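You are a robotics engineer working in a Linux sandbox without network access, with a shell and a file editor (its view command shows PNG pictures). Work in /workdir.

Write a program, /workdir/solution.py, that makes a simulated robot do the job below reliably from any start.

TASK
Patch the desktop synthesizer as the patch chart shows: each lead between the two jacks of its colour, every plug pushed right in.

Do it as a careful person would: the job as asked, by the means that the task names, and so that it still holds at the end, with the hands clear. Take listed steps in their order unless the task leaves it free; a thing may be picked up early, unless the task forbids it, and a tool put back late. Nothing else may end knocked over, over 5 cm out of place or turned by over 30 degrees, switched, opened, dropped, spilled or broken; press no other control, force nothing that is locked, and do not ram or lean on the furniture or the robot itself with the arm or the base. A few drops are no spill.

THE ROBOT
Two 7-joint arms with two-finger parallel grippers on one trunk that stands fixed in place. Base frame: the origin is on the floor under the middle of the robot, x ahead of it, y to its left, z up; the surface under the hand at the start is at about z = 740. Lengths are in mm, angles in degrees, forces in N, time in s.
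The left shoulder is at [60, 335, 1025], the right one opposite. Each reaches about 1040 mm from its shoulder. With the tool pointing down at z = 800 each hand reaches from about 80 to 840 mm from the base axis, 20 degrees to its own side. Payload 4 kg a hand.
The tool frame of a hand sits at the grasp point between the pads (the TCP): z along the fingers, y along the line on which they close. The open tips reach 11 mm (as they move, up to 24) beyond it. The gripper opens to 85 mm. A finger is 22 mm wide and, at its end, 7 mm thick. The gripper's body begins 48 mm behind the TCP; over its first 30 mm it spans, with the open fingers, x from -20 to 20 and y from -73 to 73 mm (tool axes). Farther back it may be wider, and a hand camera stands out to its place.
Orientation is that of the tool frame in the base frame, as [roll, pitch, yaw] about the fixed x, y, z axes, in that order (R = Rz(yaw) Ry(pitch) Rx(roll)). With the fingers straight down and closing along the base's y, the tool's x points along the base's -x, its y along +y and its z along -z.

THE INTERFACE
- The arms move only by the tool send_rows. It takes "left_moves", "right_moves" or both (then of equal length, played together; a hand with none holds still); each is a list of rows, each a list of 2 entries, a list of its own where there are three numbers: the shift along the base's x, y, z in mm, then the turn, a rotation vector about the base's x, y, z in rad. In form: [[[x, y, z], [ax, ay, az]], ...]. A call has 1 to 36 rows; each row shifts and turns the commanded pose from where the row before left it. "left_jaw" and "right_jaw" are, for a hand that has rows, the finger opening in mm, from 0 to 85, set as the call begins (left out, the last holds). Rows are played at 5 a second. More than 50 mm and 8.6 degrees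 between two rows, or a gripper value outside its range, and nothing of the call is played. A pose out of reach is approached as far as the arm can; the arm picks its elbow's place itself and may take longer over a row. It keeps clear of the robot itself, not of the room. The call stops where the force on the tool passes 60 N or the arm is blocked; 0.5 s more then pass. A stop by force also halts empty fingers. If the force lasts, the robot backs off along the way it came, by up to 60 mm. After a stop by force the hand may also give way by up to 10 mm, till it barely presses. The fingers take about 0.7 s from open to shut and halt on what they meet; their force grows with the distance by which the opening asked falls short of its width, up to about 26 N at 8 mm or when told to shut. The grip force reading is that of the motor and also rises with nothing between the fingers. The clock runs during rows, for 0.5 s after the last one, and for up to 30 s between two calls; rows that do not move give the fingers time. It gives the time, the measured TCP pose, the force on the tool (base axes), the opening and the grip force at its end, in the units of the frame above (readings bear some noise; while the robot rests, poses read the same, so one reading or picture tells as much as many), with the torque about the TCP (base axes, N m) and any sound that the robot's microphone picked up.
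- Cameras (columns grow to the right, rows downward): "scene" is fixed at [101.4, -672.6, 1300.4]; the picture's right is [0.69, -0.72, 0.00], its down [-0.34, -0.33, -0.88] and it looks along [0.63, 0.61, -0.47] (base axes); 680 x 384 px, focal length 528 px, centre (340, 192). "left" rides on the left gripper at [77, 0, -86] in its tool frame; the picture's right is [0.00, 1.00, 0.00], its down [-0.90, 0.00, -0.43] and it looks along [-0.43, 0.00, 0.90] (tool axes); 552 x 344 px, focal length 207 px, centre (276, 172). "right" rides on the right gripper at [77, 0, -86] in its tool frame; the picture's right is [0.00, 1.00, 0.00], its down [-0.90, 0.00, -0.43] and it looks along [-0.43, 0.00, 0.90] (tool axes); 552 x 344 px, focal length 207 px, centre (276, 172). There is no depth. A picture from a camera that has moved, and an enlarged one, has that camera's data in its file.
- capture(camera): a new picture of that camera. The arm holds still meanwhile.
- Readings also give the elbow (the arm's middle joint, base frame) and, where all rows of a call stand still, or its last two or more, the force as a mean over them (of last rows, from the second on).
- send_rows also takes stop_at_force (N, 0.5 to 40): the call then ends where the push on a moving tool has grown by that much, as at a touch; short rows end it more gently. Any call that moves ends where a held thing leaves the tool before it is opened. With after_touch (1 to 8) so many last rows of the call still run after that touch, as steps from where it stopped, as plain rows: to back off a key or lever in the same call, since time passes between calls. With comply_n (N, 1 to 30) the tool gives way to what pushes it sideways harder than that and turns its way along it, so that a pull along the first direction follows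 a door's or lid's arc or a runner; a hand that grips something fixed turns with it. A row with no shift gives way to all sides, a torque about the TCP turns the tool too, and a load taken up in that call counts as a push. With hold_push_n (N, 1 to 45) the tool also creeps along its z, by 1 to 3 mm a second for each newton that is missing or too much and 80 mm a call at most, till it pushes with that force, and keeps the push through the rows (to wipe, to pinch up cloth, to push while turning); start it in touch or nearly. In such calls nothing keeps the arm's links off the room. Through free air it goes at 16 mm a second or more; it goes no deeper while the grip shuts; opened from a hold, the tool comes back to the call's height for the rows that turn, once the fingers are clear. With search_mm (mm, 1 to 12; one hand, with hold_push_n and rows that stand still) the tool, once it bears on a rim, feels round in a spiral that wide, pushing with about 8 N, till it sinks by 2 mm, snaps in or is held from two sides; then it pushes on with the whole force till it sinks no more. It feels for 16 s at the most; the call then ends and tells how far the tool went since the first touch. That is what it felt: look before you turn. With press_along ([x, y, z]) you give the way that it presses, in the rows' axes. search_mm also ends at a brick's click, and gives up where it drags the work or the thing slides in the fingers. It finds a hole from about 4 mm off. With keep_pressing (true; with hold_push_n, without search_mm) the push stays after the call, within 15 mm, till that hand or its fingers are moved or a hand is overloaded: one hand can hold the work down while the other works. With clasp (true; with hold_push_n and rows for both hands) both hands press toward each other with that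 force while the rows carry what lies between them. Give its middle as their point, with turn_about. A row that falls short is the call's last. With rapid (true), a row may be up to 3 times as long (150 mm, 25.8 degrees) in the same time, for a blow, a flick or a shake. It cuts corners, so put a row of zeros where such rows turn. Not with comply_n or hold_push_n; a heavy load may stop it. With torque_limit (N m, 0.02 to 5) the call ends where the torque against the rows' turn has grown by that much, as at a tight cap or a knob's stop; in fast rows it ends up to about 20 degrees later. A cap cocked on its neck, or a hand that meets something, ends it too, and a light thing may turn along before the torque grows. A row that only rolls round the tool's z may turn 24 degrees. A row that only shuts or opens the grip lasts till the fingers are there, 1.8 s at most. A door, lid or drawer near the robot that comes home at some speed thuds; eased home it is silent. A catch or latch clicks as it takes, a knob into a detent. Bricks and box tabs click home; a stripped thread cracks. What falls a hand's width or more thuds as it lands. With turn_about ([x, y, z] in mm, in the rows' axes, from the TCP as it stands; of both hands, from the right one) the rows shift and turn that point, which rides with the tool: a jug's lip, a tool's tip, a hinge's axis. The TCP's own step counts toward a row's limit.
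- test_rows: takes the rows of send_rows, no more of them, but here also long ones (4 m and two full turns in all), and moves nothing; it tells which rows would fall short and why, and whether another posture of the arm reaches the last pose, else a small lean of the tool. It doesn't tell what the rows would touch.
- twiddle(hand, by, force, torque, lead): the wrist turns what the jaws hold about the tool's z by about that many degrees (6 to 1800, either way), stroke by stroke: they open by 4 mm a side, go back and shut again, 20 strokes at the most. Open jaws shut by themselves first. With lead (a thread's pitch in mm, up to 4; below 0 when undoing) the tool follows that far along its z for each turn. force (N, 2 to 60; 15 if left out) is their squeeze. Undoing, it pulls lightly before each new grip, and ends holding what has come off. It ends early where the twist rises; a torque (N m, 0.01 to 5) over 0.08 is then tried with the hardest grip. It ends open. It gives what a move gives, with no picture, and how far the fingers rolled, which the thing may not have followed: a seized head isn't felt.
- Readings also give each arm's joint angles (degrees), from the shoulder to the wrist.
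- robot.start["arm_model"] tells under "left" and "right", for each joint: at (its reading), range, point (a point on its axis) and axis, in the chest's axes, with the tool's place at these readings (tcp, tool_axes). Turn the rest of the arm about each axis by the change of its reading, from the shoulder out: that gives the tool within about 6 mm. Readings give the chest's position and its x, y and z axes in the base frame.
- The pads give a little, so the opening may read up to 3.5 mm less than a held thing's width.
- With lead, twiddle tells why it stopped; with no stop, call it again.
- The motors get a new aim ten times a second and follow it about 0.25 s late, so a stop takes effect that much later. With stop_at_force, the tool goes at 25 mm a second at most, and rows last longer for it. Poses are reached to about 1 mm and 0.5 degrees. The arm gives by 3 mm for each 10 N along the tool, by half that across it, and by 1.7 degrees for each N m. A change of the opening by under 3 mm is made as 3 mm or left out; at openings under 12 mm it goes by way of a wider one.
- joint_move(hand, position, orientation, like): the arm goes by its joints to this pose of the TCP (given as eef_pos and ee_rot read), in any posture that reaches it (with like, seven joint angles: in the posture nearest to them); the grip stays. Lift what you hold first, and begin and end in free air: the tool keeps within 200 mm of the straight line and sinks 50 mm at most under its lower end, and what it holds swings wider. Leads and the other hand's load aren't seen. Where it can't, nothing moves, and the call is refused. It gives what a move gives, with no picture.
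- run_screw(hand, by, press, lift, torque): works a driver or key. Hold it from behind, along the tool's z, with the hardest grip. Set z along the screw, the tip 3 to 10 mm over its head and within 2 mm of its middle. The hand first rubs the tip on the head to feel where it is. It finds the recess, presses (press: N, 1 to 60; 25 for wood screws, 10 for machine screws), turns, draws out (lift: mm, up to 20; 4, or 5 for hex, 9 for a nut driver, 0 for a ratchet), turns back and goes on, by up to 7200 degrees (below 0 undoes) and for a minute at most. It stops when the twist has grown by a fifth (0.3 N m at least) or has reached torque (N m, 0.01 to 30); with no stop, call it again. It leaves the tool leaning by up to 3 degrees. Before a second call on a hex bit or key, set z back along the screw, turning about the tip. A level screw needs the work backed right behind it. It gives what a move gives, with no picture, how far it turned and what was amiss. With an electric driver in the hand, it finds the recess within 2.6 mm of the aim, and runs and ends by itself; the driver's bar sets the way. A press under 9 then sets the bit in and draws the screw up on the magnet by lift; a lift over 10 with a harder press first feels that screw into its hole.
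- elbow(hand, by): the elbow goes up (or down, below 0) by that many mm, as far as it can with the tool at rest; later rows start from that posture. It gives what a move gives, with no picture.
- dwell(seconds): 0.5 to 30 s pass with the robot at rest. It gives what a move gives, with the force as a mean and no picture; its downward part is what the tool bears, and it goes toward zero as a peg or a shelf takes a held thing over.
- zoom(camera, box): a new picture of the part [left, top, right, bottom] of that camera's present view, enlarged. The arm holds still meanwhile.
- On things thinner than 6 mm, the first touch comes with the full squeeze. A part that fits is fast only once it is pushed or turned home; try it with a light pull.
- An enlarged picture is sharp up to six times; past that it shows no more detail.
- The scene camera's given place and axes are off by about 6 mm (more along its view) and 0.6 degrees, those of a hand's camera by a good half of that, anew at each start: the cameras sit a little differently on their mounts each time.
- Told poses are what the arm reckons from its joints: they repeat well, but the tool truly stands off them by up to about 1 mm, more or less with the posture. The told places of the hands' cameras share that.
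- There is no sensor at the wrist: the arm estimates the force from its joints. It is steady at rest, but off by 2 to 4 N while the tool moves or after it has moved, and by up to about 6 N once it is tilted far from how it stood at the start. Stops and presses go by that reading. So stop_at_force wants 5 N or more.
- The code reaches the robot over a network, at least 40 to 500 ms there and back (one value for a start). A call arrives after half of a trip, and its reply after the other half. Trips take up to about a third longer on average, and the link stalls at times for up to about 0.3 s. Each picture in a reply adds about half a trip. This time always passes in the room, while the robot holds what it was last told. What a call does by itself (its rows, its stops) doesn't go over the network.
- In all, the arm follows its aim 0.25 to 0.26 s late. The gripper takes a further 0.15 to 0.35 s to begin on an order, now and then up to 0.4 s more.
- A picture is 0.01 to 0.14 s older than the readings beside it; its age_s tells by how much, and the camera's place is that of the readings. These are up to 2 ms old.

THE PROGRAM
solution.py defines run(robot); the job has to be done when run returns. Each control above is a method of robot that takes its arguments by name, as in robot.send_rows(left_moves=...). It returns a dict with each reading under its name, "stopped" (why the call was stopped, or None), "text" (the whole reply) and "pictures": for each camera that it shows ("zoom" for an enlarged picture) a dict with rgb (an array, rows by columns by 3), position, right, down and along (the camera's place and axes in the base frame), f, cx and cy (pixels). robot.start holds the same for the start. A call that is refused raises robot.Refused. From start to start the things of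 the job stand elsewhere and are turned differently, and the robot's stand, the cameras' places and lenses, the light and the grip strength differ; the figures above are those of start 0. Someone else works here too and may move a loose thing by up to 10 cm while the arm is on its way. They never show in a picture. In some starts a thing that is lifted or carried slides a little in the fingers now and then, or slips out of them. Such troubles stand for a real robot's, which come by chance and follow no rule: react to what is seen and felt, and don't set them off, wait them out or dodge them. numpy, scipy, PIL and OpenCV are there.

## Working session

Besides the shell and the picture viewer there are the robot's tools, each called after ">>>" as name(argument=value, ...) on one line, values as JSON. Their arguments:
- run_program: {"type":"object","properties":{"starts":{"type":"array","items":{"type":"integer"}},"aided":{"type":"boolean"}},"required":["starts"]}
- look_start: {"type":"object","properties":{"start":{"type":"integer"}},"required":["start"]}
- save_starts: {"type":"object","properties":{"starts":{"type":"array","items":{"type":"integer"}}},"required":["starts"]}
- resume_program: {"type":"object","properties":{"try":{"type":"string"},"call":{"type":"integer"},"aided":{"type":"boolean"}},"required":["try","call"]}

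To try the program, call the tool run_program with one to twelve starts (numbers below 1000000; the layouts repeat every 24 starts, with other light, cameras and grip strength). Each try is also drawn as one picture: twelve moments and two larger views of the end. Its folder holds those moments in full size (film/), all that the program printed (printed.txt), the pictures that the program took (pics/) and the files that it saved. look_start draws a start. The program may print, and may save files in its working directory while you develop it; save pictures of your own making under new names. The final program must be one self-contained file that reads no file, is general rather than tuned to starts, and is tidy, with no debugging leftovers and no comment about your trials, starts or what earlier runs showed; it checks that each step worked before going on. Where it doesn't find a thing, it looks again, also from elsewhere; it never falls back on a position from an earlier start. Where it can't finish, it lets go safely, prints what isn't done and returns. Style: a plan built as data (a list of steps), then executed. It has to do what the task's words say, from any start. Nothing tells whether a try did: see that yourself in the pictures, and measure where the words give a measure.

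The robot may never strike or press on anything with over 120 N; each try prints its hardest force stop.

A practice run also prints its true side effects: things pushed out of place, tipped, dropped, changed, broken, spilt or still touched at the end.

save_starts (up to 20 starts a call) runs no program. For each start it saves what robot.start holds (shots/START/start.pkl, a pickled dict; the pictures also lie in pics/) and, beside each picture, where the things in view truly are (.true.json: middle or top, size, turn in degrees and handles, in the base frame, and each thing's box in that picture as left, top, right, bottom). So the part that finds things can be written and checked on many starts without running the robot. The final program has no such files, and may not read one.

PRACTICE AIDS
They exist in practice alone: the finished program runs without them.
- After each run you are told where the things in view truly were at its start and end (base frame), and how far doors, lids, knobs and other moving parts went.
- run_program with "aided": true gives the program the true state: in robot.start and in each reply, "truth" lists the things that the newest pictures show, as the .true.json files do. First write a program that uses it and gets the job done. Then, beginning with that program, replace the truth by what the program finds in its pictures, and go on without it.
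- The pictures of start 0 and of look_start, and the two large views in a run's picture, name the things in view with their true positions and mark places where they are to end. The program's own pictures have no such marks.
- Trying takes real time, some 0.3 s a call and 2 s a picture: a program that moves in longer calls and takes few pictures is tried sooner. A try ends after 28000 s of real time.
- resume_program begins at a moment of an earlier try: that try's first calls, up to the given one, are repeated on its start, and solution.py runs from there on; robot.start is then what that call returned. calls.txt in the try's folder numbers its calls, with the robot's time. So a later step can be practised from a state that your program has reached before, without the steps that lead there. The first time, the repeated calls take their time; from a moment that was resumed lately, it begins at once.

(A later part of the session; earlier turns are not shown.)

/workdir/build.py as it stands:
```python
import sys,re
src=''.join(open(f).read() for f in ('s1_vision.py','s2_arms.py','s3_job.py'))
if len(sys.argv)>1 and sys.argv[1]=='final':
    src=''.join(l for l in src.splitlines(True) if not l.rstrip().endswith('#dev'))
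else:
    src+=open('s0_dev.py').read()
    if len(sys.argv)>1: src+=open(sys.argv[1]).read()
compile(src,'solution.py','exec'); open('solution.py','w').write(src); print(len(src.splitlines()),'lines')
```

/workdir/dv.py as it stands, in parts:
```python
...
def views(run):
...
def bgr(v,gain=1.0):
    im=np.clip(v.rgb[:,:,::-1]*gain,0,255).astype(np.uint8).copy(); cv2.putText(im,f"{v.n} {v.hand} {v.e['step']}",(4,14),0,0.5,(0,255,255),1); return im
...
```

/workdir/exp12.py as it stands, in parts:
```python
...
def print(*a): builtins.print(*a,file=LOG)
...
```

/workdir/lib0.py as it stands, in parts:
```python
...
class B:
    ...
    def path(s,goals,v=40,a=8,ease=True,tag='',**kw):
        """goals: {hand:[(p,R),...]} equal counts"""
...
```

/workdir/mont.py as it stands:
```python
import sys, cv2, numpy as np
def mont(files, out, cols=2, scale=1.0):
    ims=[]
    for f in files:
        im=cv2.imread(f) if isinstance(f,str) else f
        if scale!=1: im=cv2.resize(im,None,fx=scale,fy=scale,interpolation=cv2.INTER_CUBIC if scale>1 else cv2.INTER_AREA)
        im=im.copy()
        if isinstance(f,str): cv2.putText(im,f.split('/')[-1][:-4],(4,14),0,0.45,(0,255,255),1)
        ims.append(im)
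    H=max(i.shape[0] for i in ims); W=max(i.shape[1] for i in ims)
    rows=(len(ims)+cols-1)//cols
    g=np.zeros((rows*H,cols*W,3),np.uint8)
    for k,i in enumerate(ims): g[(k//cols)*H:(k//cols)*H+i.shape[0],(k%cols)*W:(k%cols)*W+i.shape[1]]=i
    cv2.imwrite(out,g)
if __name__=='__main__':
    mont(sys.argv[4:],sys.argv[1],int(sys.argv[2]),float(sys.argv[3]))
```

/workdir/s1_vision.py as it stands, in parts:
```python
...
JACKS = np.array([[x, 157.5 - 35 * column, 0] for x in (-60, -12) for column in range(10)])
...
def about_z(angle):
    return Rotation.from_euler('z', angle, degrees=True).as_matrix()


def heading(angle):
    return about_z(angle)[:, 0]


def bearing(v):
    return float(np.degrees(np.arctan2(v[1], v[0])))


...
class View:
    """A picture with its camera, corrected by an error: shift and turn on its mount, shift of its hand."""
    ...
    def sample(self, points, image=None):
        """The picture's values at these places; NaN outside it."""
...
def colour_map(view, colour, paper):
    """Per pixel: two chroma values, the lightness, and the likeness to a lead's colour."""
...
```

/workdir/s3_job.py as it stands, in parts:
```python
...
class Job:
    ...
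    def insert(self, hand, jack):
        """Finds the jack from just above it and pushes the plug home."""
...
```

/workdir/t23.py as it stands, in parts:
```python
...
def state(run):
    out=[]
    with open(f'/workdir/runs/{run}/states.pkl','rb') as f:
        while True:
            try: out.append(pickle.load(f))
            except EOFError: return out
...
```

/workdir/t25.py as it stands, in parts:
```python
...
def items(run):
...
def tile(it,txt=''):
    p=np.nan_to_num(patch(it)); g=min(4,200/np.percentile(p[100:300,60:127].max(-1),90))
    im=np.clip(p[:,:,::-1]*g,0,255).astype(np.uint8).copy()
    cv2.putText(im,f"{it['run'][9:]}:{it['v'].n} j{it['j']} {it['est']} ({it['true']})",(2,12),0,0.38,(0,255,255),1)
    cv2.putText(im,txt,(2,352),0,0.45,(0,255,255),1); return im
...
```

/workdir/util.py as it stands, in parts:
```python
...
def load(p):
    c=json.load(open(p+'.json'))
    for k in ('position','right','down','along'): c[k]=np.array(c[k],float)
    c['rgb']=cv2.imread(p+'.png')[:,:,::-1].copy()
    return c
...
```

```bash
cd /workdir && cat t25.py t26.py sm.sh dv.py t23.py; cat e6.py
```

```text
import sys,re,pickle,glob,os
from dv import *
from t23 import state
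def items(run):
    V=views(run); sts=state(run); log=open(f'/workdir/runs/{run}/log.txt').read().split('\n')
    st=sts[-1][1]; out=[]; step=None; k=-1; si=-1; snapped=False
    for i,l in enumerate(log):
        if l.startswith('====='): step=l.split()[1:]; si+=1
        m=re.match(r'  pic (\d+)',l)
        if m: k=int(m[1])
        if l.startswith('SAY p'): snapped=l[5]=='S'
        if l.startswith('SAY h'):
            s=sts[si][1]; jacks=s['centre']+S.JACKS@S.about_z(s['yaw']).T; j=int(step[2]); v=V[k]
            m=re.match(r'SAY h([-\d.]+)(?:\((.*)\))?',l)
            out.append(dict(run=run,v=v,jack=jacks[j],j=j,colour=step[1],est=float(m[1]),true=float(m[2]) if m[2] else None,paper=s['paper'][v.hand],snapped=snapped))
    return out
def patch(it,step=0.15):
    v=it['v']; across=S.unit(np.cross(S.UP,v.eye-it['jack']))
    h,u=np.mgrid[44:-10:-step,-14:14:step]
    return v.sample(it['jack']+h[...,None]*S.UP+u[...,None]*across)
def tile(it,txt=''):
    p=np.nan_to_num(patch(it)); g=min(4,200/np.percentile(p[100:300,60:127].max(-1),90))
    im=np.clip(p[:,:,::-1]*g,0,255).astype(np.uint8).copy()
    cv2.putText(im,f"{it['run'][9:]}:{it['v'].n} j{it['j']} {it['est']} ({it['true']})",(2,12),0,0.38,(0,255,255),1)
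    cv2.putText(im,txt,(2,352),0,0.45,(0,255,255),1); return im
if __name__=='__main__':
    A=[it for r in sorted(glob.glob('runs/027*')) for it in items(os.path.basename(r))]
    print(len(A))
    B=[it for it in A if abs(it['est']-(it['true'] or 0))>1.1 or (it['true'] or 0)>0]
    print(len(B)); mont([tile(it) for it in B],'v/a.png',9,1.0)
from t25 import *
A=[it for r in sorted(glob.glob('runs/027*')) for it in items(os.path.basename(r))]
pickle.dump([{**it,'v':None,'pic':dict(rgb=it['v'].rgb.astype(np.uint8),eye=it['v'].eye,axes=it['v'].axes,f=it['v'].f,middle=it['v'].middle,hand=it['v'].hand,n=it['v'].n)} for it in A],open('v/close.pkl','wb'))
UP=S.UP
ims=[]
zs=np.arange(16,40,0.25)
for name,r,ang in (('r5.6',5.6,np.linspace(-50,50,9)),):
  for c in S.INKS:
    P=[]
    for it in A:
        if it['colour']!=c or (it['true'] or 0)!=0: continue
        v=it['v']; t=S.unit((v.eye-it['jack'])*[1,1,0]); a=np.cross(UP,t)
        pts=it['jack']+zs[:,None,None]*UP+r*(np.cos(np.radians(ang))[:,None]*t+np.sin(np.radians(ang))[:,None]*a)
        L=np.log(v.sample(pts).sum(-1)+10).mean(1); P.append(L-L[:16].mean())
    P=np.array(P); pk=zs[(P[:,4:-4]-0.5*(P[:,:-8]+P[:,8:])).argmax(1)+4]
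    print(c,len(P),np.round(P.mean(0)[20:48:2],2),'peaks',np.sort(pk))
#!/bin/bash
for r in runs/$1*; do echo -n "${r#runs/}: "; grep -h "^SAY\|^SETBACK" $r/log.txt | sed 's/^SAY//; s/^SETBACK.*fingers/[LOST]/; s/^SETBACK.*was sent/[STUCK]/; s/^SETBACK.*no longer.*/[GONE]/; s/^SETBACK.*at rest/[NOHANG]/; s/^SETBACK.*its jack/[NOHOLE]/' | tr '\n' ' ' | sed 's/  */ /g' | cut -c1-${2:-1100}; echo; done
import os,sys,pickle,cv2,numpy as np
_d=os.getcwd(); os.chdir('/workdir/v'); sys.path.insert(0,'/workdir')
import solution as S
os.chdir(_d)
from mont import mont
def views(run):
    out=[]
    with open(f'/workdir/runs/{run}/views.pkl','rb') as f:
        while True:
            try: e=pickle.load(f)
            except EOFError: break
            pic=dict(e['pic'],rgb=cv2.imdecode(e['png'],1))
            v=S.View(pic,e['hand'],e['poses'][e['hand']],np.r_[e['mount'],0,0,0][:9]); v.e=e; v.n=len(out); out.append(v)
    return out
def bgr(v,gain=1.0):
    im=np.clip(v.rgb[:,:,::-1]*gain,0,255).astype(np.uint8).copy(); cv2.putText(im,f"{v.n} {v.hand} {v.e['step']}",(4,14),0,0.5,(0,255,255),1); return im
def papers(V):
    return {v.hand:r[1] for v in V[2:8] for r in [S.read_chart(v)] if r}
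if __name__=='__main__':
    run,cols,scale=sys.argv[1],int(sys.argv[2]),float(sys.argv[3]); V=views(run)
    idx=[k for a in sys.argv[4:] for k in (range(*map(int,a.split(':'))) if ':' in a else [int(a)]) if k<len(V)]
    mont([bgr(V[k]) for k in idx],'/workdir/v/a.png',cols,scale)
import sys,pickle
from dv import *
def state(run):
    out=[]
    with open(f'/workdir/runs/{run}/states.pkl','rb') as f:
        while True:
            try: out.append(pickle.load(f))
            except EOFError: return out
if __name__=='__main__':
  for run in sys.argv[1:]:
    V=views(run); st=state(run)[-1][1]
    jacks=st['centre']+S.JACKS@S.about_z(st['yaw']).T
    I=[v for v in V if v.e['step'].startswith('inspect')]
    for g in (I[:6],I[-6:]):
      print(run,g[0].n)
      T=[t for v in g for t in v.e['truth'] or [] if 'plug' in t['name']]
      for c,js in st['patch'].items():
        M=[(v,S.colour_map(v,c,st['paper'][v.hand])) for v in g]
        for j in js:
            tz=[t['centre'][2]-809 for t in T if np.linalg.norm(np.array(t['centre'])[:2]-jacks[j][:2])<8]
            s=f'{c[:3]} {j:2d} {tz[0] if tz else "  ?":>4} | '
            ok=[]
            for m in M:
                px=m[0].project(jacks[j]+np.array([[0,0,0],[0,0,32.]]))
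                if (px>15).all() and (px<[537,329]).all():
                    p=S.fit_plug([m],jacks[j]+14*S.UP,-S.UP,[3*S.UP,0.5*S.unit(np.cross(S.UP,m[0].eye-jacks[j]))],[])
                    s+=f'{p.centre[2]-jacks[j][2]-12:5.1f}/{p.score*10:1.0f} '; ok.append(m)
                else: s+='        '
            p=S.fit_plug(ok,jacks[j]+14*S.UP,-S.UP,np.diag([.5,.5,3]),[])
            print(s,'|',f'{p.centre[2]-jacks[j][2]-12:5.1f}/{p.score*10:1.0f}')

def run(robot):
    arms = Arms(Counted(robot)); arms.lens = {h: dict(f=207, cx=276, cy=172) for h in SIDE}
    h = 'right'
    p, R = arms.pose(h)
    tip = p + R @ (CAUGHT_AT + 12 * PIN_WAY)
    arms.look(h, tip, 80)
    z = R[:, 2]
    arms.move({'left': [(tip + [-10, 150, 130], leaning(-70, 35)), (tip + [-5, 110, 75], leaning(-85, 35))]}, jaws={'left': 85})
    arms.look('left', tip, 90)
    arms.move({h: [(p + 12 * UP, R)]}, 4, 1)
    arms.look(h, tip + 10 * UP, 80); arms.look('left', tip + 10 * UP, 90)
```

```bash
cd /workdir && python3 build.py && cat > t28.py <<'EOF'
from t25 import *
import pickle
D=pickle.load(open('v/close.pkl','rb'))
def mkview(p):
    v=S.View.__new__(S.View); v.rgb=p['rgb'].astype(np.float32); v.eye=p['eye']; v.axes=p['axes']; v.f=p['f']; v.middle=p['middle']; v.hand=p['hand']; v.n=p['n']; return v
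for it in D: it['v']=mkview(it['pic'])
if __name__=='__main__':
    print(len(D), [(it['colour'],it['j'],it['true']) for it in D if it['true']])
    B=[it for it in D if it['true']]+[it for it in D if it['colour']=='white'][:4]+[it for it in D if it['true'] is None and it['colour']!='white'][:6]
    mont([tile(it) for it in B],'v/a.png',9,1.0)
EOF
python3 t28.py; nproc
```

```text
1206 lines
117 [('yellow', 1, 1.0), ('yellow', 12, 2.0), ('yellow', 12, 6.0), ('yellow', 12, 6.0), ('yellow', 12, 4.0), ('red', 16, 1.0), ('yellow', 12, 2.0)]
2
```

View /workdir/v/a.png

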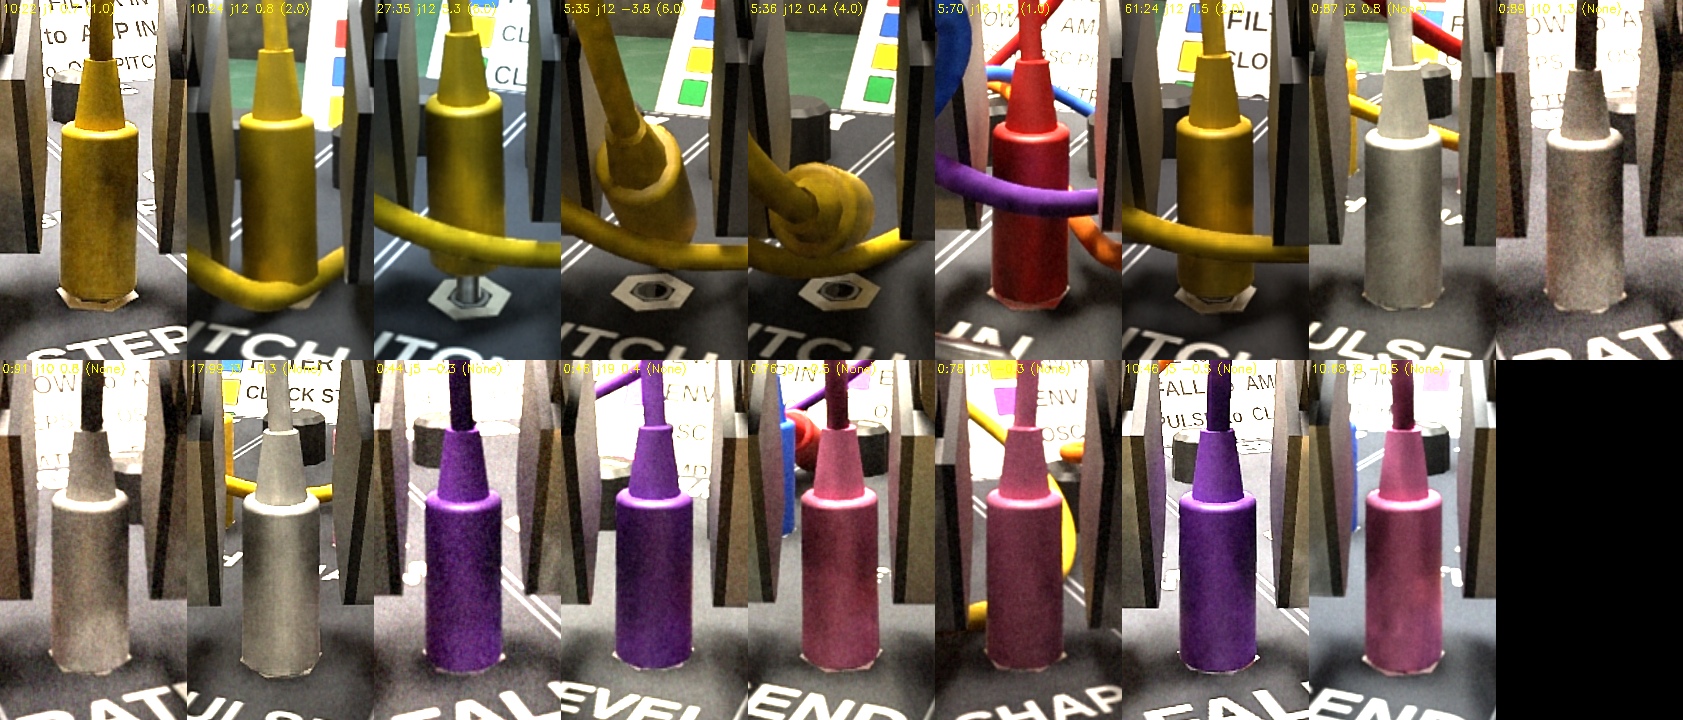

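```bash
cd /workdir && cat > t29.py <<'EOF'
from t28 import *
UP=S.UP
def rim(view,jack,colour,paper,pen=0.0,q=40):
    image=S.colour_map(view,colour,paper)
    light=np.log(view.rgb.sum(-1,keepdims=True)+10)
    toward=S.bearing(view.eye-jack)
    arc=np.array([S.heading(toward+a) for a in range(-50,51,10)])
    outs=np.arange(-3,10,0.2)
    top=jack+(23.2+outs[:,None,None])*UP
    at=lambda r,dz,im: np.nan_to_num(view.sample(top+r*arc+dz*UP,im))
    step=at(5.5,0.6,light)[...,0]-at(5.9,-0.9,light)[...,0]
    own=np.minimum(at(5.9,-1.5,image)[...,3],at(3.8,3.0,image)[...,3])
    sc=np.percentile(np.clip(step,-1,1.5)*(1-pen+pen*own),q,axis=1)
    return outs[sc.argmax()],sc.max()
if __name__=='__main__':
  for pen,q in ((0,50),(0,30),(0.7,50),(0.7,30)):
    R=np.array([rim(it['v'],it['jack'],it['colour'],it['paper'],pen,q) for it in D])
    T=np.array([it['true'] or 0 for it in D])
    z=T==0
    print(pen,q,'seated',np.percentile(R[z,0],[0,5,50,95,100]).round(1),'score',np.percentile(R[z,1],[0,5,50]).round(2),'others',[(t,round(o,1),round(s,2)) for t,(o,s) in zip(T[~z],R[~z])])
    print('   ',[(it['run'][9:],it['v'].n,it['colour'],it['true'],round(o,1),round(s,2)) for it,(o,s) in zip(D,R) if not it['true'] and (abs(o)>0.7 or s<0.4)])
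EOF
python3 t29.py
```

```text
0 50 seated [-1.2 -0.6  0.   0.6  1. ] score [0.99 1.2  1.38] others [(np.float64(1.0), np.float64(1.4), np.float64(1.49)), (np.float64(2.0), np.float64(2.8), np.float64(1.22)), (np.float64(6.0), np.float64(5.6), np.float64(1.25)), (np.float64(6.0), np.float64(4.8), np.float64(0.42)), (np.float64(4.0), np.float64(5.0), np.float64(1.07)), (np.float64(1.0), np.float64(1.0), np.float64(1.45)), (np.float64(2.0), np.float64(2.0), np.float64(1.31))]
    [('17', 44, 'blue', 0.0, np.float64(-0.8), np.float64(1.48)), ('17', 88, 'green', 0.0, np.float64(-0.8), np.float64(1.5)), ('22', 66, 'pink', None, np.float64(0.8), np.float64(1.46)), ('27', 102, 'white', None, np.float64(-1.0), np.float64(1.21)), ('27', 104, 'white', None, np.float64(-1.2), np.float64(0.99)), ('5', 24, 'orange', 0.0, np.float64(0.8), np.float64(1.38)), ('5', 57, 'purple', None, np.float64(0.8), np.float64(1.34)), ('5', 79, 'pink', None, np.float64(1.0), np.float64(1.33)), ('5', 105, 'white', None, np.float64(0.8), np.float64(1.05))]
0 30 seated [-1.2 -0.6  0.   0.6  0.8] score [0.88 1.05 1.27] others [(np.float64(1.0), np.float64(1.6), np.float64(1.28)), (np.float64(2.0), np.float64(2.8), np.float64(1.16)), (np.float64(6.0), np.float64(5.6), np.float64(1.18)), (np.float64(6.0), np.float64(-0.8), np.float64(0.11)), (np.float64(4.0), np.float64(5.2), np.float64(0.81)), (np.float64(1.0), np.float64(1.0), np.float64(1.42)), (np.float64(2.0), np.float64(2.0), np.float64(1.3))]
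    [('17', 44, 'blue', 0.0, np.float64(-0.8), np.float64(1.41)), ('27', 102, 'white', None, np.float64(-1.2), np.float64(1.16)), ('27', 104, 'white', None, np.float64(-1.0), np.float64(0.88)), ('5', 57, 'purple', None, np.float64(0.8), np.float64(1.02)), ('5', 79, 'pink', None, np.float64(0.8), np.float64(1.23)), ('5', 105, 'white', None, np.float64(0.8), np.float64(1.01)), ('61', 46, 'purple', None, np.float64(0.8), np.float64(1.03))]
0.7 50 seated [-1.2 -0.6  0.   0.6  1. ] score [0.3  0.37 1.32] others [(np.float64(1.0), np.float64(1.4), np.float64(1.49)), (np.float64(2.0), np.float64(2.8), np.float64(1.22)), (np.float64(6.0), np.float64(5.6), np.float64(1.25)), (np.float64(6.0), np.float64(-1.8), np.float64(0.13)), (np.float64(4.0), np.float64(5.0), np.float64(0.32)), (np.float64(1.0), np.float64(1.0), np.float64(1.45)), (np.float64(2.0), np.float64(2.0), np.float64(1.31))]
    [('0', 89, 'white', None, np.float64(0.2), np.float64(0.38)), ('0', 91, 'white', None, np.float64(0.2), np.float64(0.37)), ('17', 44, 'blue', 0.0, np.float64(-0.8), np.float64(1.48)), ('17', 101, 'white', None, np.float64(-0.4), np.float64(0.35)), ('22', 103, 'white', None, np.float64(0.2), np.float64(0.3)), ('27', 102, 'white', None, np.float64(-1.0), np.float64(0.62)), ('27', 104, 'white', None, np.float64(-1.2), np.float64(0.3)), ('5', 57, 'purple', None, np.float64(0.8), np.float64(1.34)), ('5', 79, 'pink', None, np.float64(1.0), np.float64(0.92)), ('5', 105, 'white', None, np.float64(0.8), np.float64(0.32)), ('5', 107, 'white', None, np.float64(0.4), np.float64(0.37)), ('61', 90, 'white', None, np.float64(0.8), np.float64(0.45)), ('61', 96, 'white', None, np.float64(0.2), np.float64(0.38)), ('61', 98, 'white', None, np.float64(0.4), np.float64(0.36))]
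0.7 30 seated [-1.  -0.6  0.1  0.6  0.8] score [0.26 0.34 1.18] others [(np.float64(1.0), np.float64(1.6), np.float64(1.28)), (np.float64(2.0), np.float64(2.8), np.float64(1.16)), (np.float64(6.0), np.float64(5.4), np.float64(1.17)), (np.float64(6.0), np.float64(-1.0), np.float64(0.07)), (np.float64(4.0), np.float64(5.2), np.float64(0.24)), (np.float64(1.0), np.float64(1.0), np.float64(1.42)), (np.float64(2.0), np.float64(2.0), np.float64(1.3))]
    [('0', 89, 'white', None, np.float64(0.4), np.float64(0.35)), ('0', 91, 'white', None, np.float64(0.2), np.float64(0.36)), ('17', 44, 'blue', 0.0, np.float64(-0.8), np.float64(1.41)), ('17', 101, 'white', None, np.float64(-0.2), np.float64(0.32)), ('22', 101, 'white', None, np.float64(0.2), np.float64(0.39)), ('22', 103, 'white', None, np.float64(0.2), np.float64(0.26)), ('27', 102, 'white', None, np.float64(-1.0), np.float64(0.57)), ('27', 104, 'white', None, np.float64(-1.0), np.float64(0.26)), ('5', 57, 'purple', None, np.float64(0.8), np.float64(1.02)), ('5', 101, 'white', None, np.float64(0.8), np.float64(0.44)), ('5', 105, 'white', None, np.float64(0.8), np.float64(0.3)), ('5', 107, 'white', None, np.float64(0.2), np.float64(0.34)), ('61', 46, 'purple', None, np.float64(0.8), np.float64(0.96)), ('61', 90, 'white', None, np.float64(0.8), np.float64(0.42)), ('61', 96, 'white', None, np.float64(0.4), np.float64(0.33)), ('61', 98, 'white', None, np.float64(0.6), np.float64(0.33))]
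```

```bash
cd /workdir && ls runs | tail -30; ls runs/026_start10 runs/026_start10/film; ./sm.sh 026 900; ./sm.sh 027 1300
```

```text
023_start0
023_start3
023_start8
024_start0
024_start1
024_start5
024_start7
025_start0
025_start1
025_start10
025_start2
025_start3
025_start32
025_start4
025_start5
025_start7
025_start8
026_start10
026_start27
026_start61
026_start8
027_start0
027_start10
027_start17
027_start22
027_start27
027_start32
027_start5
027_start61
028_start10
runs/026_start10:
calls.txt
film
film.png
log.txt
pics
printed.txt
solution.py
states.pkl
views.pkl

runs/026_start10/film:
00_0s.png
01_31s.png
02_66s.png
03_102s.png
04_136s.png
05_174s.png
06_241s.png
07_304s.png
08_380s.png
09_535s.png
10_670s.png
11_802s.png
026_start10:  yel 8 px 10 px 10 pS 15 yer 6 px 13 px 13 pS 18 orl 9 px 11 px 11 pS 16 orr 1 s 10 pS 15 pul 9 px 9 px 10 px 10 pur 10 pS 16 bll 11 pS 16 blr 1 s 8 px 8 px 8 px 12 rel 9 px 10 px 10 pS 14 rer 1 s 8 px 9 px 9 px 13 pir 1 s 9 pS 14 pil 10 pS 15 whr 7 pS 16 whl 1 s 8 px 8 px 8 pS 15 grl 11 px 12 px 12 pS 17 grr 1 s 7 pS 14 [LOST] press 16 pS 10 press 5 pS 17 press 18 pS 13 

026_start27:  orl 8 pS 13 orr 8 pS 13 yel -1 s 8 pS 13 yer 9 pS 16 bll 10 pS 15 blr 0 s 8 pS 13 pul -1 s 7 px 7 px 7 pS 13 pur 11 pS 16 pir 8 pS 13 pil 10 pS 15 rel -1 s 8 px 8 px 8 pS 13 rer 2 s 7 px 9 px 11 px 12 grl 10 pS 16 grr 0 s 6 pS 13 whr 10 pS 16 whl -1 s 6 px 11 px 12 pS 12 press 16 px 8 px 9 px 9 press 16 px 10 px 10 px 10 press 16 px 10 px 10 px 10 press 16 px 11 px 12 px 12 press 16 px 11 px 11 pS 11 

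026_start61:  yel 8 pS 13 yer 0 s 9 pS 15 orl 10 pS 15 orr 1 s 9 pS 14 pul -1 s 9 px 9 px 8 pS 14 CAUGHT 154 pur 2 s 10 pS 17 bll 11 pS 17 blr 0 s 10 pS 15 rel 0 s 8 px 8 px 8 pS 13 rer 0 s 9 px 11 px 11 px 14 pir 0 s 8 px 9 px 9 pS 14 pil 11 pS 19 whr 3 s 12 pS 17 whl 8 pS 14 grl 11 pS 17 grr -1 s 8 pS 13 press 16 pS 15 

026_start8: [STUCK] [STUCK] [STUCK] [STUCK] [STUCK] [STUCK] yel 8 pS 13 yer 10 pS! 16 CAUGHT 138 [GONE] pul 8 pS 14 pur 10 pS 18 [GONE] rel 7 pS 13 rer 9 pS 15 [GONE] [GONE] SETBACK the green lead was not found SETBACK the green lead was not found SETBACK the green lead was not found SETBACK the green lead was not found SETBACK the green lead was not found [GONE] [GONE] [GONE] [GONE] [GONE] SETBACK the blue lead was not found SETBACK the blue lead was not found SETBACK the blue lead was not found SETBACK the blue lead was not found SETBACK the blue lead was not found [STUCK] CAUGHT -33 pir 1 s 8 pS 13 pil 6 px 6 px 6 px 7 [LOST] [LOST] [LOST] 

027_start0:  yel 9 pS0/15 h-0.3(0) yer 9 pS0/12 h0.4(0) orl 9 pS0/12 h0.1(0) orr 6 pS0/10 h-0.8(0) pul 1 s 8 pS0/12 h-0.3 pur 10 pS0/12 h0.4 bll 9 pS0/12 h-0.1(0) blr 6 pS0/12 h-0.1(0) rel 8 pS0/15 h-0.1(0) rer 6 [LOST] pir 0 s 8 pS0/16 h-0.5 pil 10 pS0/12 h-0.3 whr 10 pS0/12 h0.8 whl 8 pS0/12 h1.3 AGAIN -18 0 POP whl 7 pS0/14 h0.8 [GONE] [NOHANG] [NOHANG] [NOHANG] 

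027_start10:  yel 6 pS0/13 h0.7(1) yer 10 pS1/15 h0.8(2) AGAIN -18 0 POP yer 9 pS0/9 h0.1(0) orl 8 pS0/15 h-0.7(0) orr 8 pS0/10 h-0.3(0) pul 9 pS0/16 h-0.5 pur 9 [LOST] THUD bll 9 pS0/15 h-0.6(0) blr 2 s 9 pS0/12 h-0.2(0) [GONE] pir 6 pS1/16 h-0.5 pil 11 pS0/15 h-0.5 [GONE] grl 10 pS0/17 h-0.3(0) grr 3 THUD s 10 pS1/17 h0.3(0) CAUGHT 145 [GONE] [GONE] [GONE] [GONE] [GONE] [GONE] [GONE] [GONE] [GONE] [GONE] RESEAT 19 AGAIN -18 0 [LOST] RESEAT 19 AGAIN -18 0 [LOST] RESEAT 19 AGAIN -18 0 [LOST] RESEAT 19 AGAIN -18 0 [LOST] RESEAT 19 AGAIN -18 0 [LOST] 

027_start17:  orl 0 s 8 pS0/17 h-0.9(0) orr 9 pS0/12 h-0.7(0) yel 9 pS0/20 h-0.6(0) yer 8 pS3/18 h-1.1(0) bll 9 pS0/17 h-1.1(0) blr 8 pS0/11 h-0.6(0) pul 1 s 9 pS0/18 h-0.9 pur 9 pS0/11 h-0.1 pir 9 pS0/12 h0.4 pil 10 pS0/17 h-0.9 rel 2 s 11 pS0/21 h-0.9(0) rer 1 s 8 pS3/18 h-1.0(0) grl 10 pS0/20 h-0.6(0) grr 1 s 7 pS1/12 h0.2(0) whr 10 pS0/10 h-0.3 whl 9 pS0/16 h-0.3 RESEAT 14 AGAIN -18 0 POP grl -5 s 4 grl -3 s 6 [LOST] CAUGHT 85 RESEAT 14 AGAIN -18 0 [LOST] RESEAT 14 AGAIN -18 0 [LOST] RESEAT 14 AGAIN -18 0 [LOST] RESEAT 14 AGAIN -18 0 [LOST] RESEAT 10 AGAIN -18 0 POP CAUGHT 111 CAUGHT 122 POP CAUGHT 129 whl -3 s -1 whl 5 [LOST] RESEAT 10 AGAIN -18 0 [LOST] RESEAT 10 AGAIN -18 0 [LOST] RESEAT 10 AGAIN -18 0 [LOST] RESEAT 10 AGAIN -18 0 [LOST] 

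027_start22:  orl 10 pS0/16 h-0.4(0) orr 9 pS0/16 h-0.6(0) yel 9 pS0/19 h-0.4(0) yer 10 pS0/14 h-0.0(0) bll 11 pS0/17 h-0.4(0) blr 9 pS0/16 h-0.7(0) pul 9 pS0/16 h-0.4 pur 10 pS0/13 h0.1 pir 10 pS0/14 h-0.4 pil 11 pS0/17 h-0.9 rel 9 pS0/18 h-0.3(0) rer 9 pS1/18 h-1.0(0) grl 12 pS0/19 h-0.4(0) grr 9 pS0/12 h5.8(0) whr 10 pS0/14 h21.9 AGAIN -18 0 POP whr 3 s 5 pS0/15 h2.8 AGAIN 20 0 POP [STUCK] whl 8 pS0/16 h0.8 RESEAT 3 AGAIN -18 0 [LOST] RESEAT 3 AGAIN -18 0 [LOST] RESEAT 3 AGAIN -18 0 [LOST] RESEAT 3 AGAIN -18 0 [LOST] RESEAT 3 AGAIN -18 0 [LOST] 

027_start27:  orl 9 pS0/18 h-0.5(0) orr 8 pS0/9 h-0.4(0) yel 2 s 9 pS0/18 h-0.6(0) yer 8 px3/23 h5.3(6) pS0/8 h-1.4(0) bll 10 pS0/15 h-0.6(0) blr 8 pS0/9 h-0.5(0) pul -1 s 8 pS0/15 h0.0 pur 3 s 13 pS0/7 h-0.6 pir 8 pS0/13 h-0.2 pil 2 s 12 pS0/14 h-0.5 CAUGHT 146 rel 7 pS0/16 h-0.4(0) rer 1 s 8 pS0/8 h-1.3(0) grl 10 pS0/18 h-0.1(0) grr 3 s 9 pS2/16 h4.1(0) whr 10 pS0/9 h6.2 AGAIN -18 0 POP whr 3 s 4 whr 2 s 5 pS1/12 h-5.1 CAUGHT 147 whl -1 s 7 pS0/19 h-0.4 

027_start32: [STUCK] [NOHANG] [NOHANG] [NOHANG] [NOHANG] [NOHANG] THUD THUD yel 7 pS0/18 h-0.6(0) yer 9 pS1/11 h-0.4(0) [NOHANG] 

027_start5:  orl 8 pS0/14 h-0.6(0) orr 9 pS0/14 h0.0(0) yel 9 pS0/17 h-0.6(0) yer 7 px3/19 h-3.8(6) px3/20 h0.4(4) AGAIN -18 0 yer 14 [LOST] bll 10 pS0/16 h-0.6(0) blr 1 s 9 pS0/16 h-0.2(0) pul 6 pS0/13 h0.4 pur 8 pS0/12 h0.3 rel 8 pS0/15 h-0.3(0) rer 1 s 9 pS2/19 h1.5(1) pir 9 pS0/15 h0.2 pil 11 pS0/15 h-0.1 grl 11 pS0/18 h0.2(0) grr 7 pS0/12 h0.1(0) whr 11 pS0/14 h2.0 AGAIN -18 0 POP whr 4 s 9 pS0/13 h10.5 AGAIN 20 0 POP [STUCK] whl 0 s 7 pS0/16 h12.0 AGAIN -18 0 POP whl 3 s 7 pS2/24 h2.6 AGAIN 20 0 POP [STUCK] RESEAT 3 AGAIN -18 0 [LOST] RESEAT 3 AGAIN -18 0 [LOST] RESEAT 3 AGAIN -18 0 [LOST] RESEAT 3 AGAIN -18 0 [LOST] RESEAT 12 AGAIN -18 0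 [LOST] RESEAT 12 AGAIN -18 0 [LOST] RESEAT 12 AGAIN -18 0 [LOST] RESEAT 12 AGAIN -18 0 [LOST] RESEAT 12 AGAIN -18 0 [LOST] 

027_start61:  yel 8 pS0/13 h-0.5(0) yer 9 pS1/13 h1.5(2) AGAIN -18 0 POP yer 9 pS0/11 h-0.6(0) orl 9 pS0/12 h-0.1(0) orr 7 pS0/13 h-0.7(0) pul -2 s 5 pS0/9 h0.1 pur 10 pS0/13 h-0.9 bll 10 pS0/11 h-0.0(0) blr 8 pS0/12 h-0.4(0) rel -1 s 7 pS0/14 h-0.0(0) rer 1 s 9 pS3/24 h-0.5(0) pir 1 s 10 pS0/15 h0.1 pil 10 pS0/13 h0.5 whr 11 pS0/12 h3.0 AGAIN -18 0 POP whr 6 pS0/12 h4.1 AGAIN 20 0 POP whr 6 pS0/13 h1.0 whl 9 pS0/11 h1.4 AGAIN -18 0 POP whl 7 pS0/11 h0.5 grl 10 pS0/15 h-0.3(0) grr 5 [LOST] RESEAT 14 AGAIN -18 0 [LOST] RESEAT 14 AGAIN -18 0 [LOST] RESEAT 14 AGAIN -18 0 [LOST] RESEAT 14 AGAIN -18 0 [LOST] RESEAT 14 AGAIN -18 0 [LOST] 
```

```bash
cd /workdir && grep -n "^=====\|  pic" runs/026_start61/log.txt | tail -14; python3 - <<'EOF'
import sys; sys.path.insert(0,'/workdir')
from dv import *
ims=[]
for run in ('026_start10','026_start27','026_start61','027_start17','027_start22','027_start27'):
    V=views(run); I=[v for v in V if v.e['step'].startswith('inspect')]
    ims+= [bgr(v) for v in I[:2]]
mont(ims,'/workdir/v/a.png',4,0.85)
EOF
```

```text
534:  pic 86 left real 1802
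535:  pic 87 right real 1803
538:  pic 88 left real 1807
539:  pic 89 right real 1807
542:  pic 90 left real 1811
543:  pic 91 right real 1811
546:===== press red 16
558:===== inspect
562:  pic 92 left real 1870
563:  pic 93 right real 1871
566:  pic 94 left real 1874
567:  pic 95 right real 1875
570:  pic 96 left real 1878
571:  pic 97 right real 1879
```

View /workdir/v/a.png

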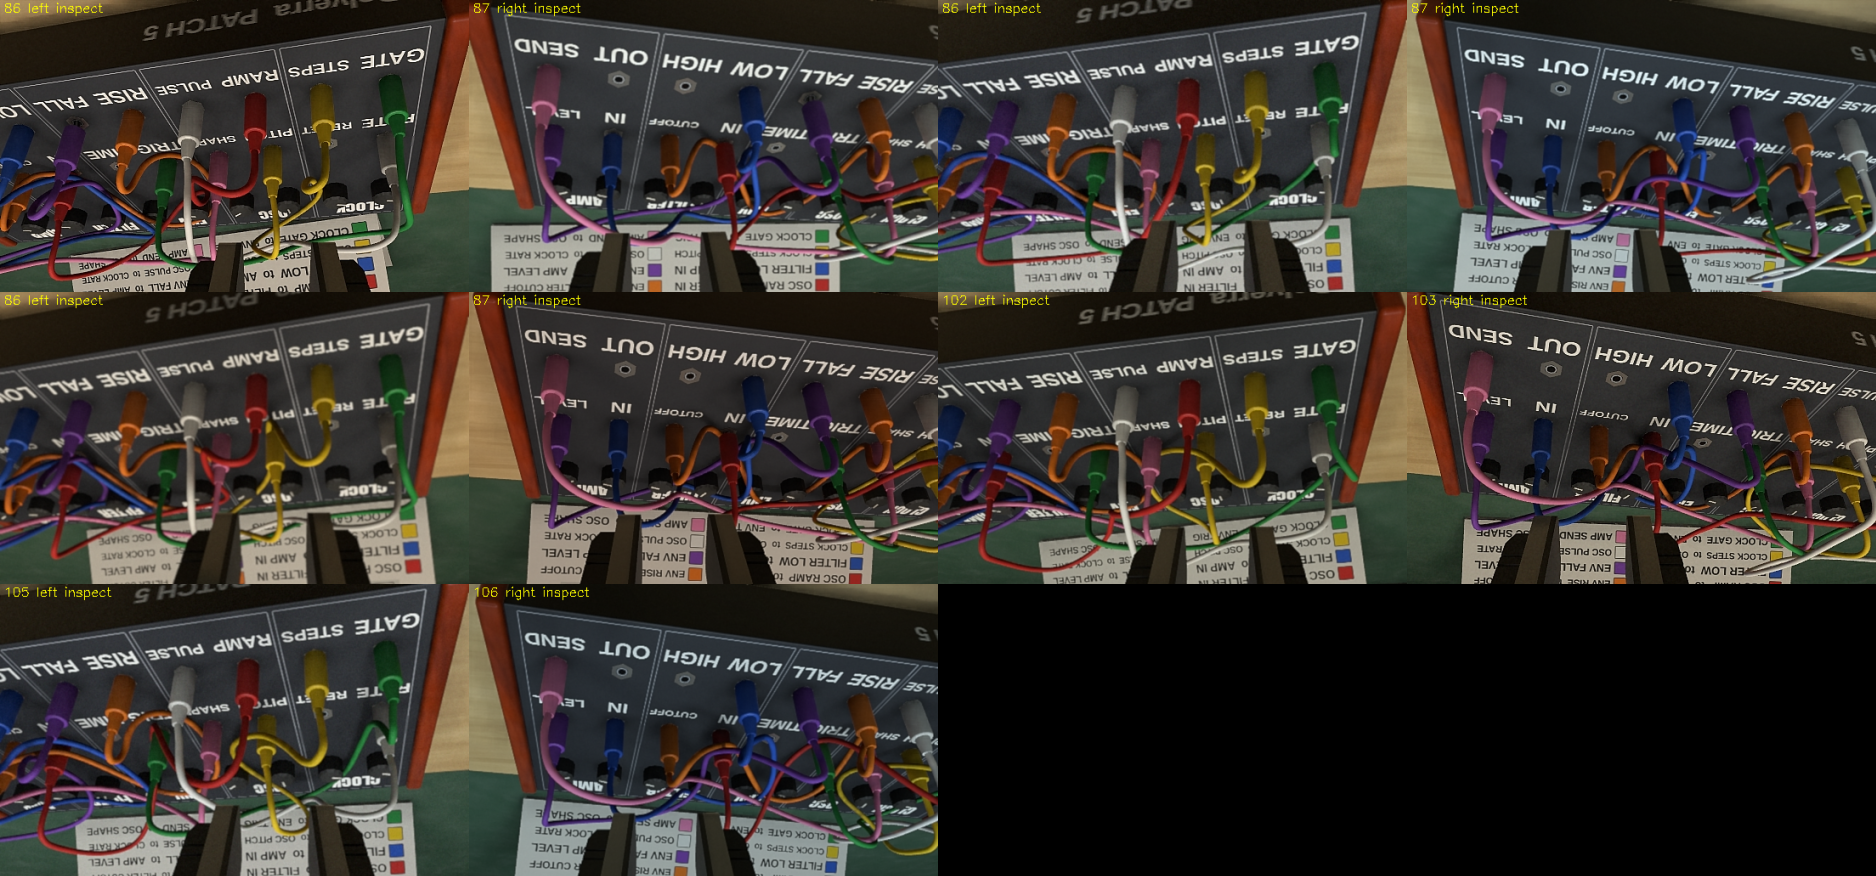

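```bash
cd /workdir && cat > t30.py <<'EOF'
import sys,pickle
from dv import *
from t23 import state
UP=S.UP
def rim(view,jack):
    light=np.log(view.rgb.sum(-1,keepdims=True)+10)
    arc=np.array([S.heading(S.bearing(view.eye-jack)+a) for a in range(-50,51,10)])
    outs=np.arange(-4,10,0.2)
    r,b=(view.sample(jack+rad*arc+(h+outs[:,None,None])*UP,light)[...,0] for rad,h in ((5.3,23.9),(5.9,22.2)))
    sc=np.percentile(np.nan_to_num(r-b),35,axis=1)
    return outs[sc.argmax()],sc.max()
if __name__=='__main__':
  for run in sys.argv[1:]:
    V=views(run); st=state(run)[-1][1]
    jacks=st['centre']+S.JACKS@S.about_z(st['yaw']).T
    I=[v for v in V if v.e['step'].startswith('inspect')]
    g=I[:6] if run<'027' else I[:4]
    print(run,g[0].n)
    T=[t for v in g for t in v.e['truth'] or [] if 'plug' in t['name']]
    for c,js in st['patch'].items():
        for j in js:
            tz=[t['centre'][2]-809 for t in T if np.linalg.norm(np.array(t['centre'])[:2]-jacks[j][:2])<8]
            s=f'{c[:3]} {j:2d} {tz[0] if tz else "  ?":>4} | '
            for v in g:
                o,k=rim(v,jacks[j]); s+=f'{o:5.1f}/{k*10:2.0f} ' if k>0.15 else ' '*9
            print(s)
EOF
python3 t30.py 026_start10 026_start27 027_start17 027_start27
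```

```text
026_start10 86
gre  0  0.0 |  -0.4/11           -1.8/ 5  -0.8/ 7  -0.8/ 8          
gre 14  0.0 |   0.6/10  -0.4/ 2   0.0/11  -0.2/ 8   0.8/ 9   1.4/ 8 
yel  1  0.0 |   0.2/ 8           -0.2/ 6  -0.6/ 7  -0.6/ 7          
yel 12  0.0 |   0.2/11  -0.4/ 8  -0.4/ 9  -0.4/ 8  -0.6/11          
red  2  0.0 |   0.0/10           -0.6/10  -0.6/ 8  -0.6/ 6          
red 16  3.0 |   3.0/10   2.6/10   2.6/ 9   2.8/10   2.6/10   4.0/ 8 
whi  3    ? |   0.2/ 8           -0.2/ 7  -0.6/ 8  -2.2/ 5          
whi 10    ? |   0.2/ 9           -1.0/ 8  -0.8/ 6  -0.6/ 7          
ora  4  0.0 |   0.0/ 9  -0.8/ 9  -0.6/ 7  -0.6/ 9  -1.6/ 5   0.6/ 7 
ora 17  0.0 |   0.2/ 9  -0.2/10  -0.4/ 8   0.0/ 8            1.4/ 5 
pur  5    ? |   5.8/ 8   5.4/ 7   5.2/ 7   5.6/ 8   5.2/ 6   7.2/ 6 
pur 19    ? |           -0.4/ 8            0.4/ 8            0.6/ 7 
blu  6  0.0 |   0.2/10  -0.2/10  -0.2/11  -0.2/ 9   0.0/ 8   3.2/ 5 
blu 18  3.0 |            2.6/ 8   2.2/ 8   3.4/ 8            4.0/ 5 
pin  9    ? |            0.0/ 7  -1.0/ 5                     0.0/ 5 
pin 13    ? |   0.0/ 8   8.4/ 8  -0.2/ 8  -0.2/ 8  -0.6/ 9   1.4/ 5 
026_start27 86
gre  0  0.0 |  -0.2/10                     0.6/ 6   0.0/ 5          
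gre 14  0.0 |   0.2/ 7  -0.4/ 4  -1.4/ 2   0.4/10  -0.4/ 6   0.2/ 9 
yel  1  0.0 |   0.0/ 7           -0.2/ 7   0.2/ 6  -1.0/ 4          
yel 12  0.0 |   0.0/ 9  -0.2/ 9  -0.6/ 9   0.4/ 9  -1.8/ 7          
red  2  0.0 |   0.0/ 8           -0.2/ 8   0.0/ 6   0.8/ 4          
red 16  3.0 |   2.8/ 9   0.4/10   2.2/ 8  -1.8/ 9   2.8/ 8   3.4/ 8 
whi  3    ? |  -0.2/ 7  -0.4/ 7  -0.6/ 7   0.2/ 8  -3.0/ 4  -0.6/ 5 
whi 10    ? |   1.0/ 8            1.0/ 7   0.2/ 2   0.2/ 5          
ora  4  0.0 |   0.0/ 8   0.0/ 9  -0.4/ 9   0.4/ 9  -1.6/ 6  -0.6/ 6 
ora 17  0.0 |   0.0/ 8   0.0/ 8  -0.6/ 8   0.0/ 8           -0.4/ 5 
pur  5    ? |  -0.2/ 7  -0.2/ 7  -0.6/ 7   0.4/ 8  -1.0/ 6  -0.4/ 5 
pur 19    ? |           -0.4/ 7  -1.0/ 7  -0.2/ 7            0.2/ 7 
blu  6  0.0 |   0.2/ 4   0.0/ 9  -0.4/ 8   0.4/ 8            0.2/ 5 
blu 18  0.0 |            0.0/ 8  -1.2/ 3   0.2/ 8           -1.4/ 5 
pin  9    ? |            0.2/ 6  -0.8/ 5   1.0/ 4            0.8/ 5 
pin 13    ? |   0.0/ 6  -0.8/ 3  -0.4/ 7   0.0/ 6  -1.0/ 2  -0.2/ 5 
027_start17 102
gre  0  0.0 |  -0.4/10            0.0/ 8  -0.6/ 8 
gre 14  0.0 |  -0.4/ 9   4.2/ 2  -0.2/ 3  -0.2/11 
yel  1  0.0 |  -0.4/ 7            0.0/ 9  -0.6/ 7 
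yel 12  0.0 |  -0.8/ 8   0.0/10   0.0/ 9  -0.4/10 
red  2  0.0 |  -0.4/ 8           -0.2/ 9  -0.6/ 8 
red 16  0.0 |  -0.2/ 9  -0.4/10   0.0/ 9  -0.8/10 
whi  3    ? |  -0.4/ 8   0.0/ 8   0.0/ 7  -0.4/ 9 
whi 10    ? |  -0.4/ 7            0.2/ 7  -0.2/ 8 
ora  4  0.0 |  -0.2/ 8   0.2/ 8   0.2/ 8  -0.2/ 9 
ora 17  0.0 |   0.2/ 6   0.4/ 8   0.2/ 7  -0.4/ 6 
pur  5    ? |  -0.6/ 7  -0.4/ 7   0.0/ 7  -0.4/ 9 
pur 19    ? |           -0.2/ 8   0.2/ 6  -0.4/ 8 
blu  6  0.0 |   0.0/ 8   0.0/ 9   0.4/ 8  -0.2/ 9 
blu 18  0.0 |           -0.2/ 9   0.2/ 3  -0.4/10 
pin  9    ? |           -0.2/ 6  -0.2/ 6   0.4/ 5 
pin 13    ? |  -0.4/ 7  -0.2/ 5   0.0/ 7  -0.4/ 7 
027_start27 105
gre  0  0.0 |  -3.8/10                     0.0/ 2 
gre 14  3.0 |   1.4/ 9   3.4/ 4   1.0/ 7   2.8/ 6 
yel  1  0.0 |  -3.0/ 7                     0.0/ 3 
yel 12  0.0 |  -2.4/10  -1.0/ 6  -2.0/ 2   0.0/ 3 
red  2  0.0 |  -2.8/ 5                     0.0/ 4 
red 16  0.0 |  -0.8/ 7  -1.0/11  -0.6/ 5  -1.6/ 4 
whi  3    ? |  -2.0/ 4  -1.2/ 7  -0.2/ 2  -0.4/ 5 
whi 10    ? |  -2.0/ 3           -3.6/ 4          
ora  4  0.0 |  -1.6/ 6  -1.6/ 8  -0.6/ 2  -0.6/ 6 
ora 17  0.0 |  -0.2/ 6  -0.6/ 8  -0.8/ 5  -0.4/ 7 
pur  5    ? |  -1.2/ 4  -1.6/ 7  -0.6/ 3  -0.6/ 6 
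pur 19    ? |           -0.4/ 8  -0.4/ 6  -0.4/ 7 
blu  6  0.0 |  -0.4/ 4  -1.4/ 9  -0.4/ 5  -0.6/ 7 
blu 18  0.0 |           -0.6/ 8  -0.4/ 5  -0.2/ 8 
pin  9    ? |            0.0/ 6  -0.6/ 5  -0.2/ 4 
pin 13    ? |  -1.6/ 6  -2.0/ 5  -1.4/ 3  -0.2/ 4 
```

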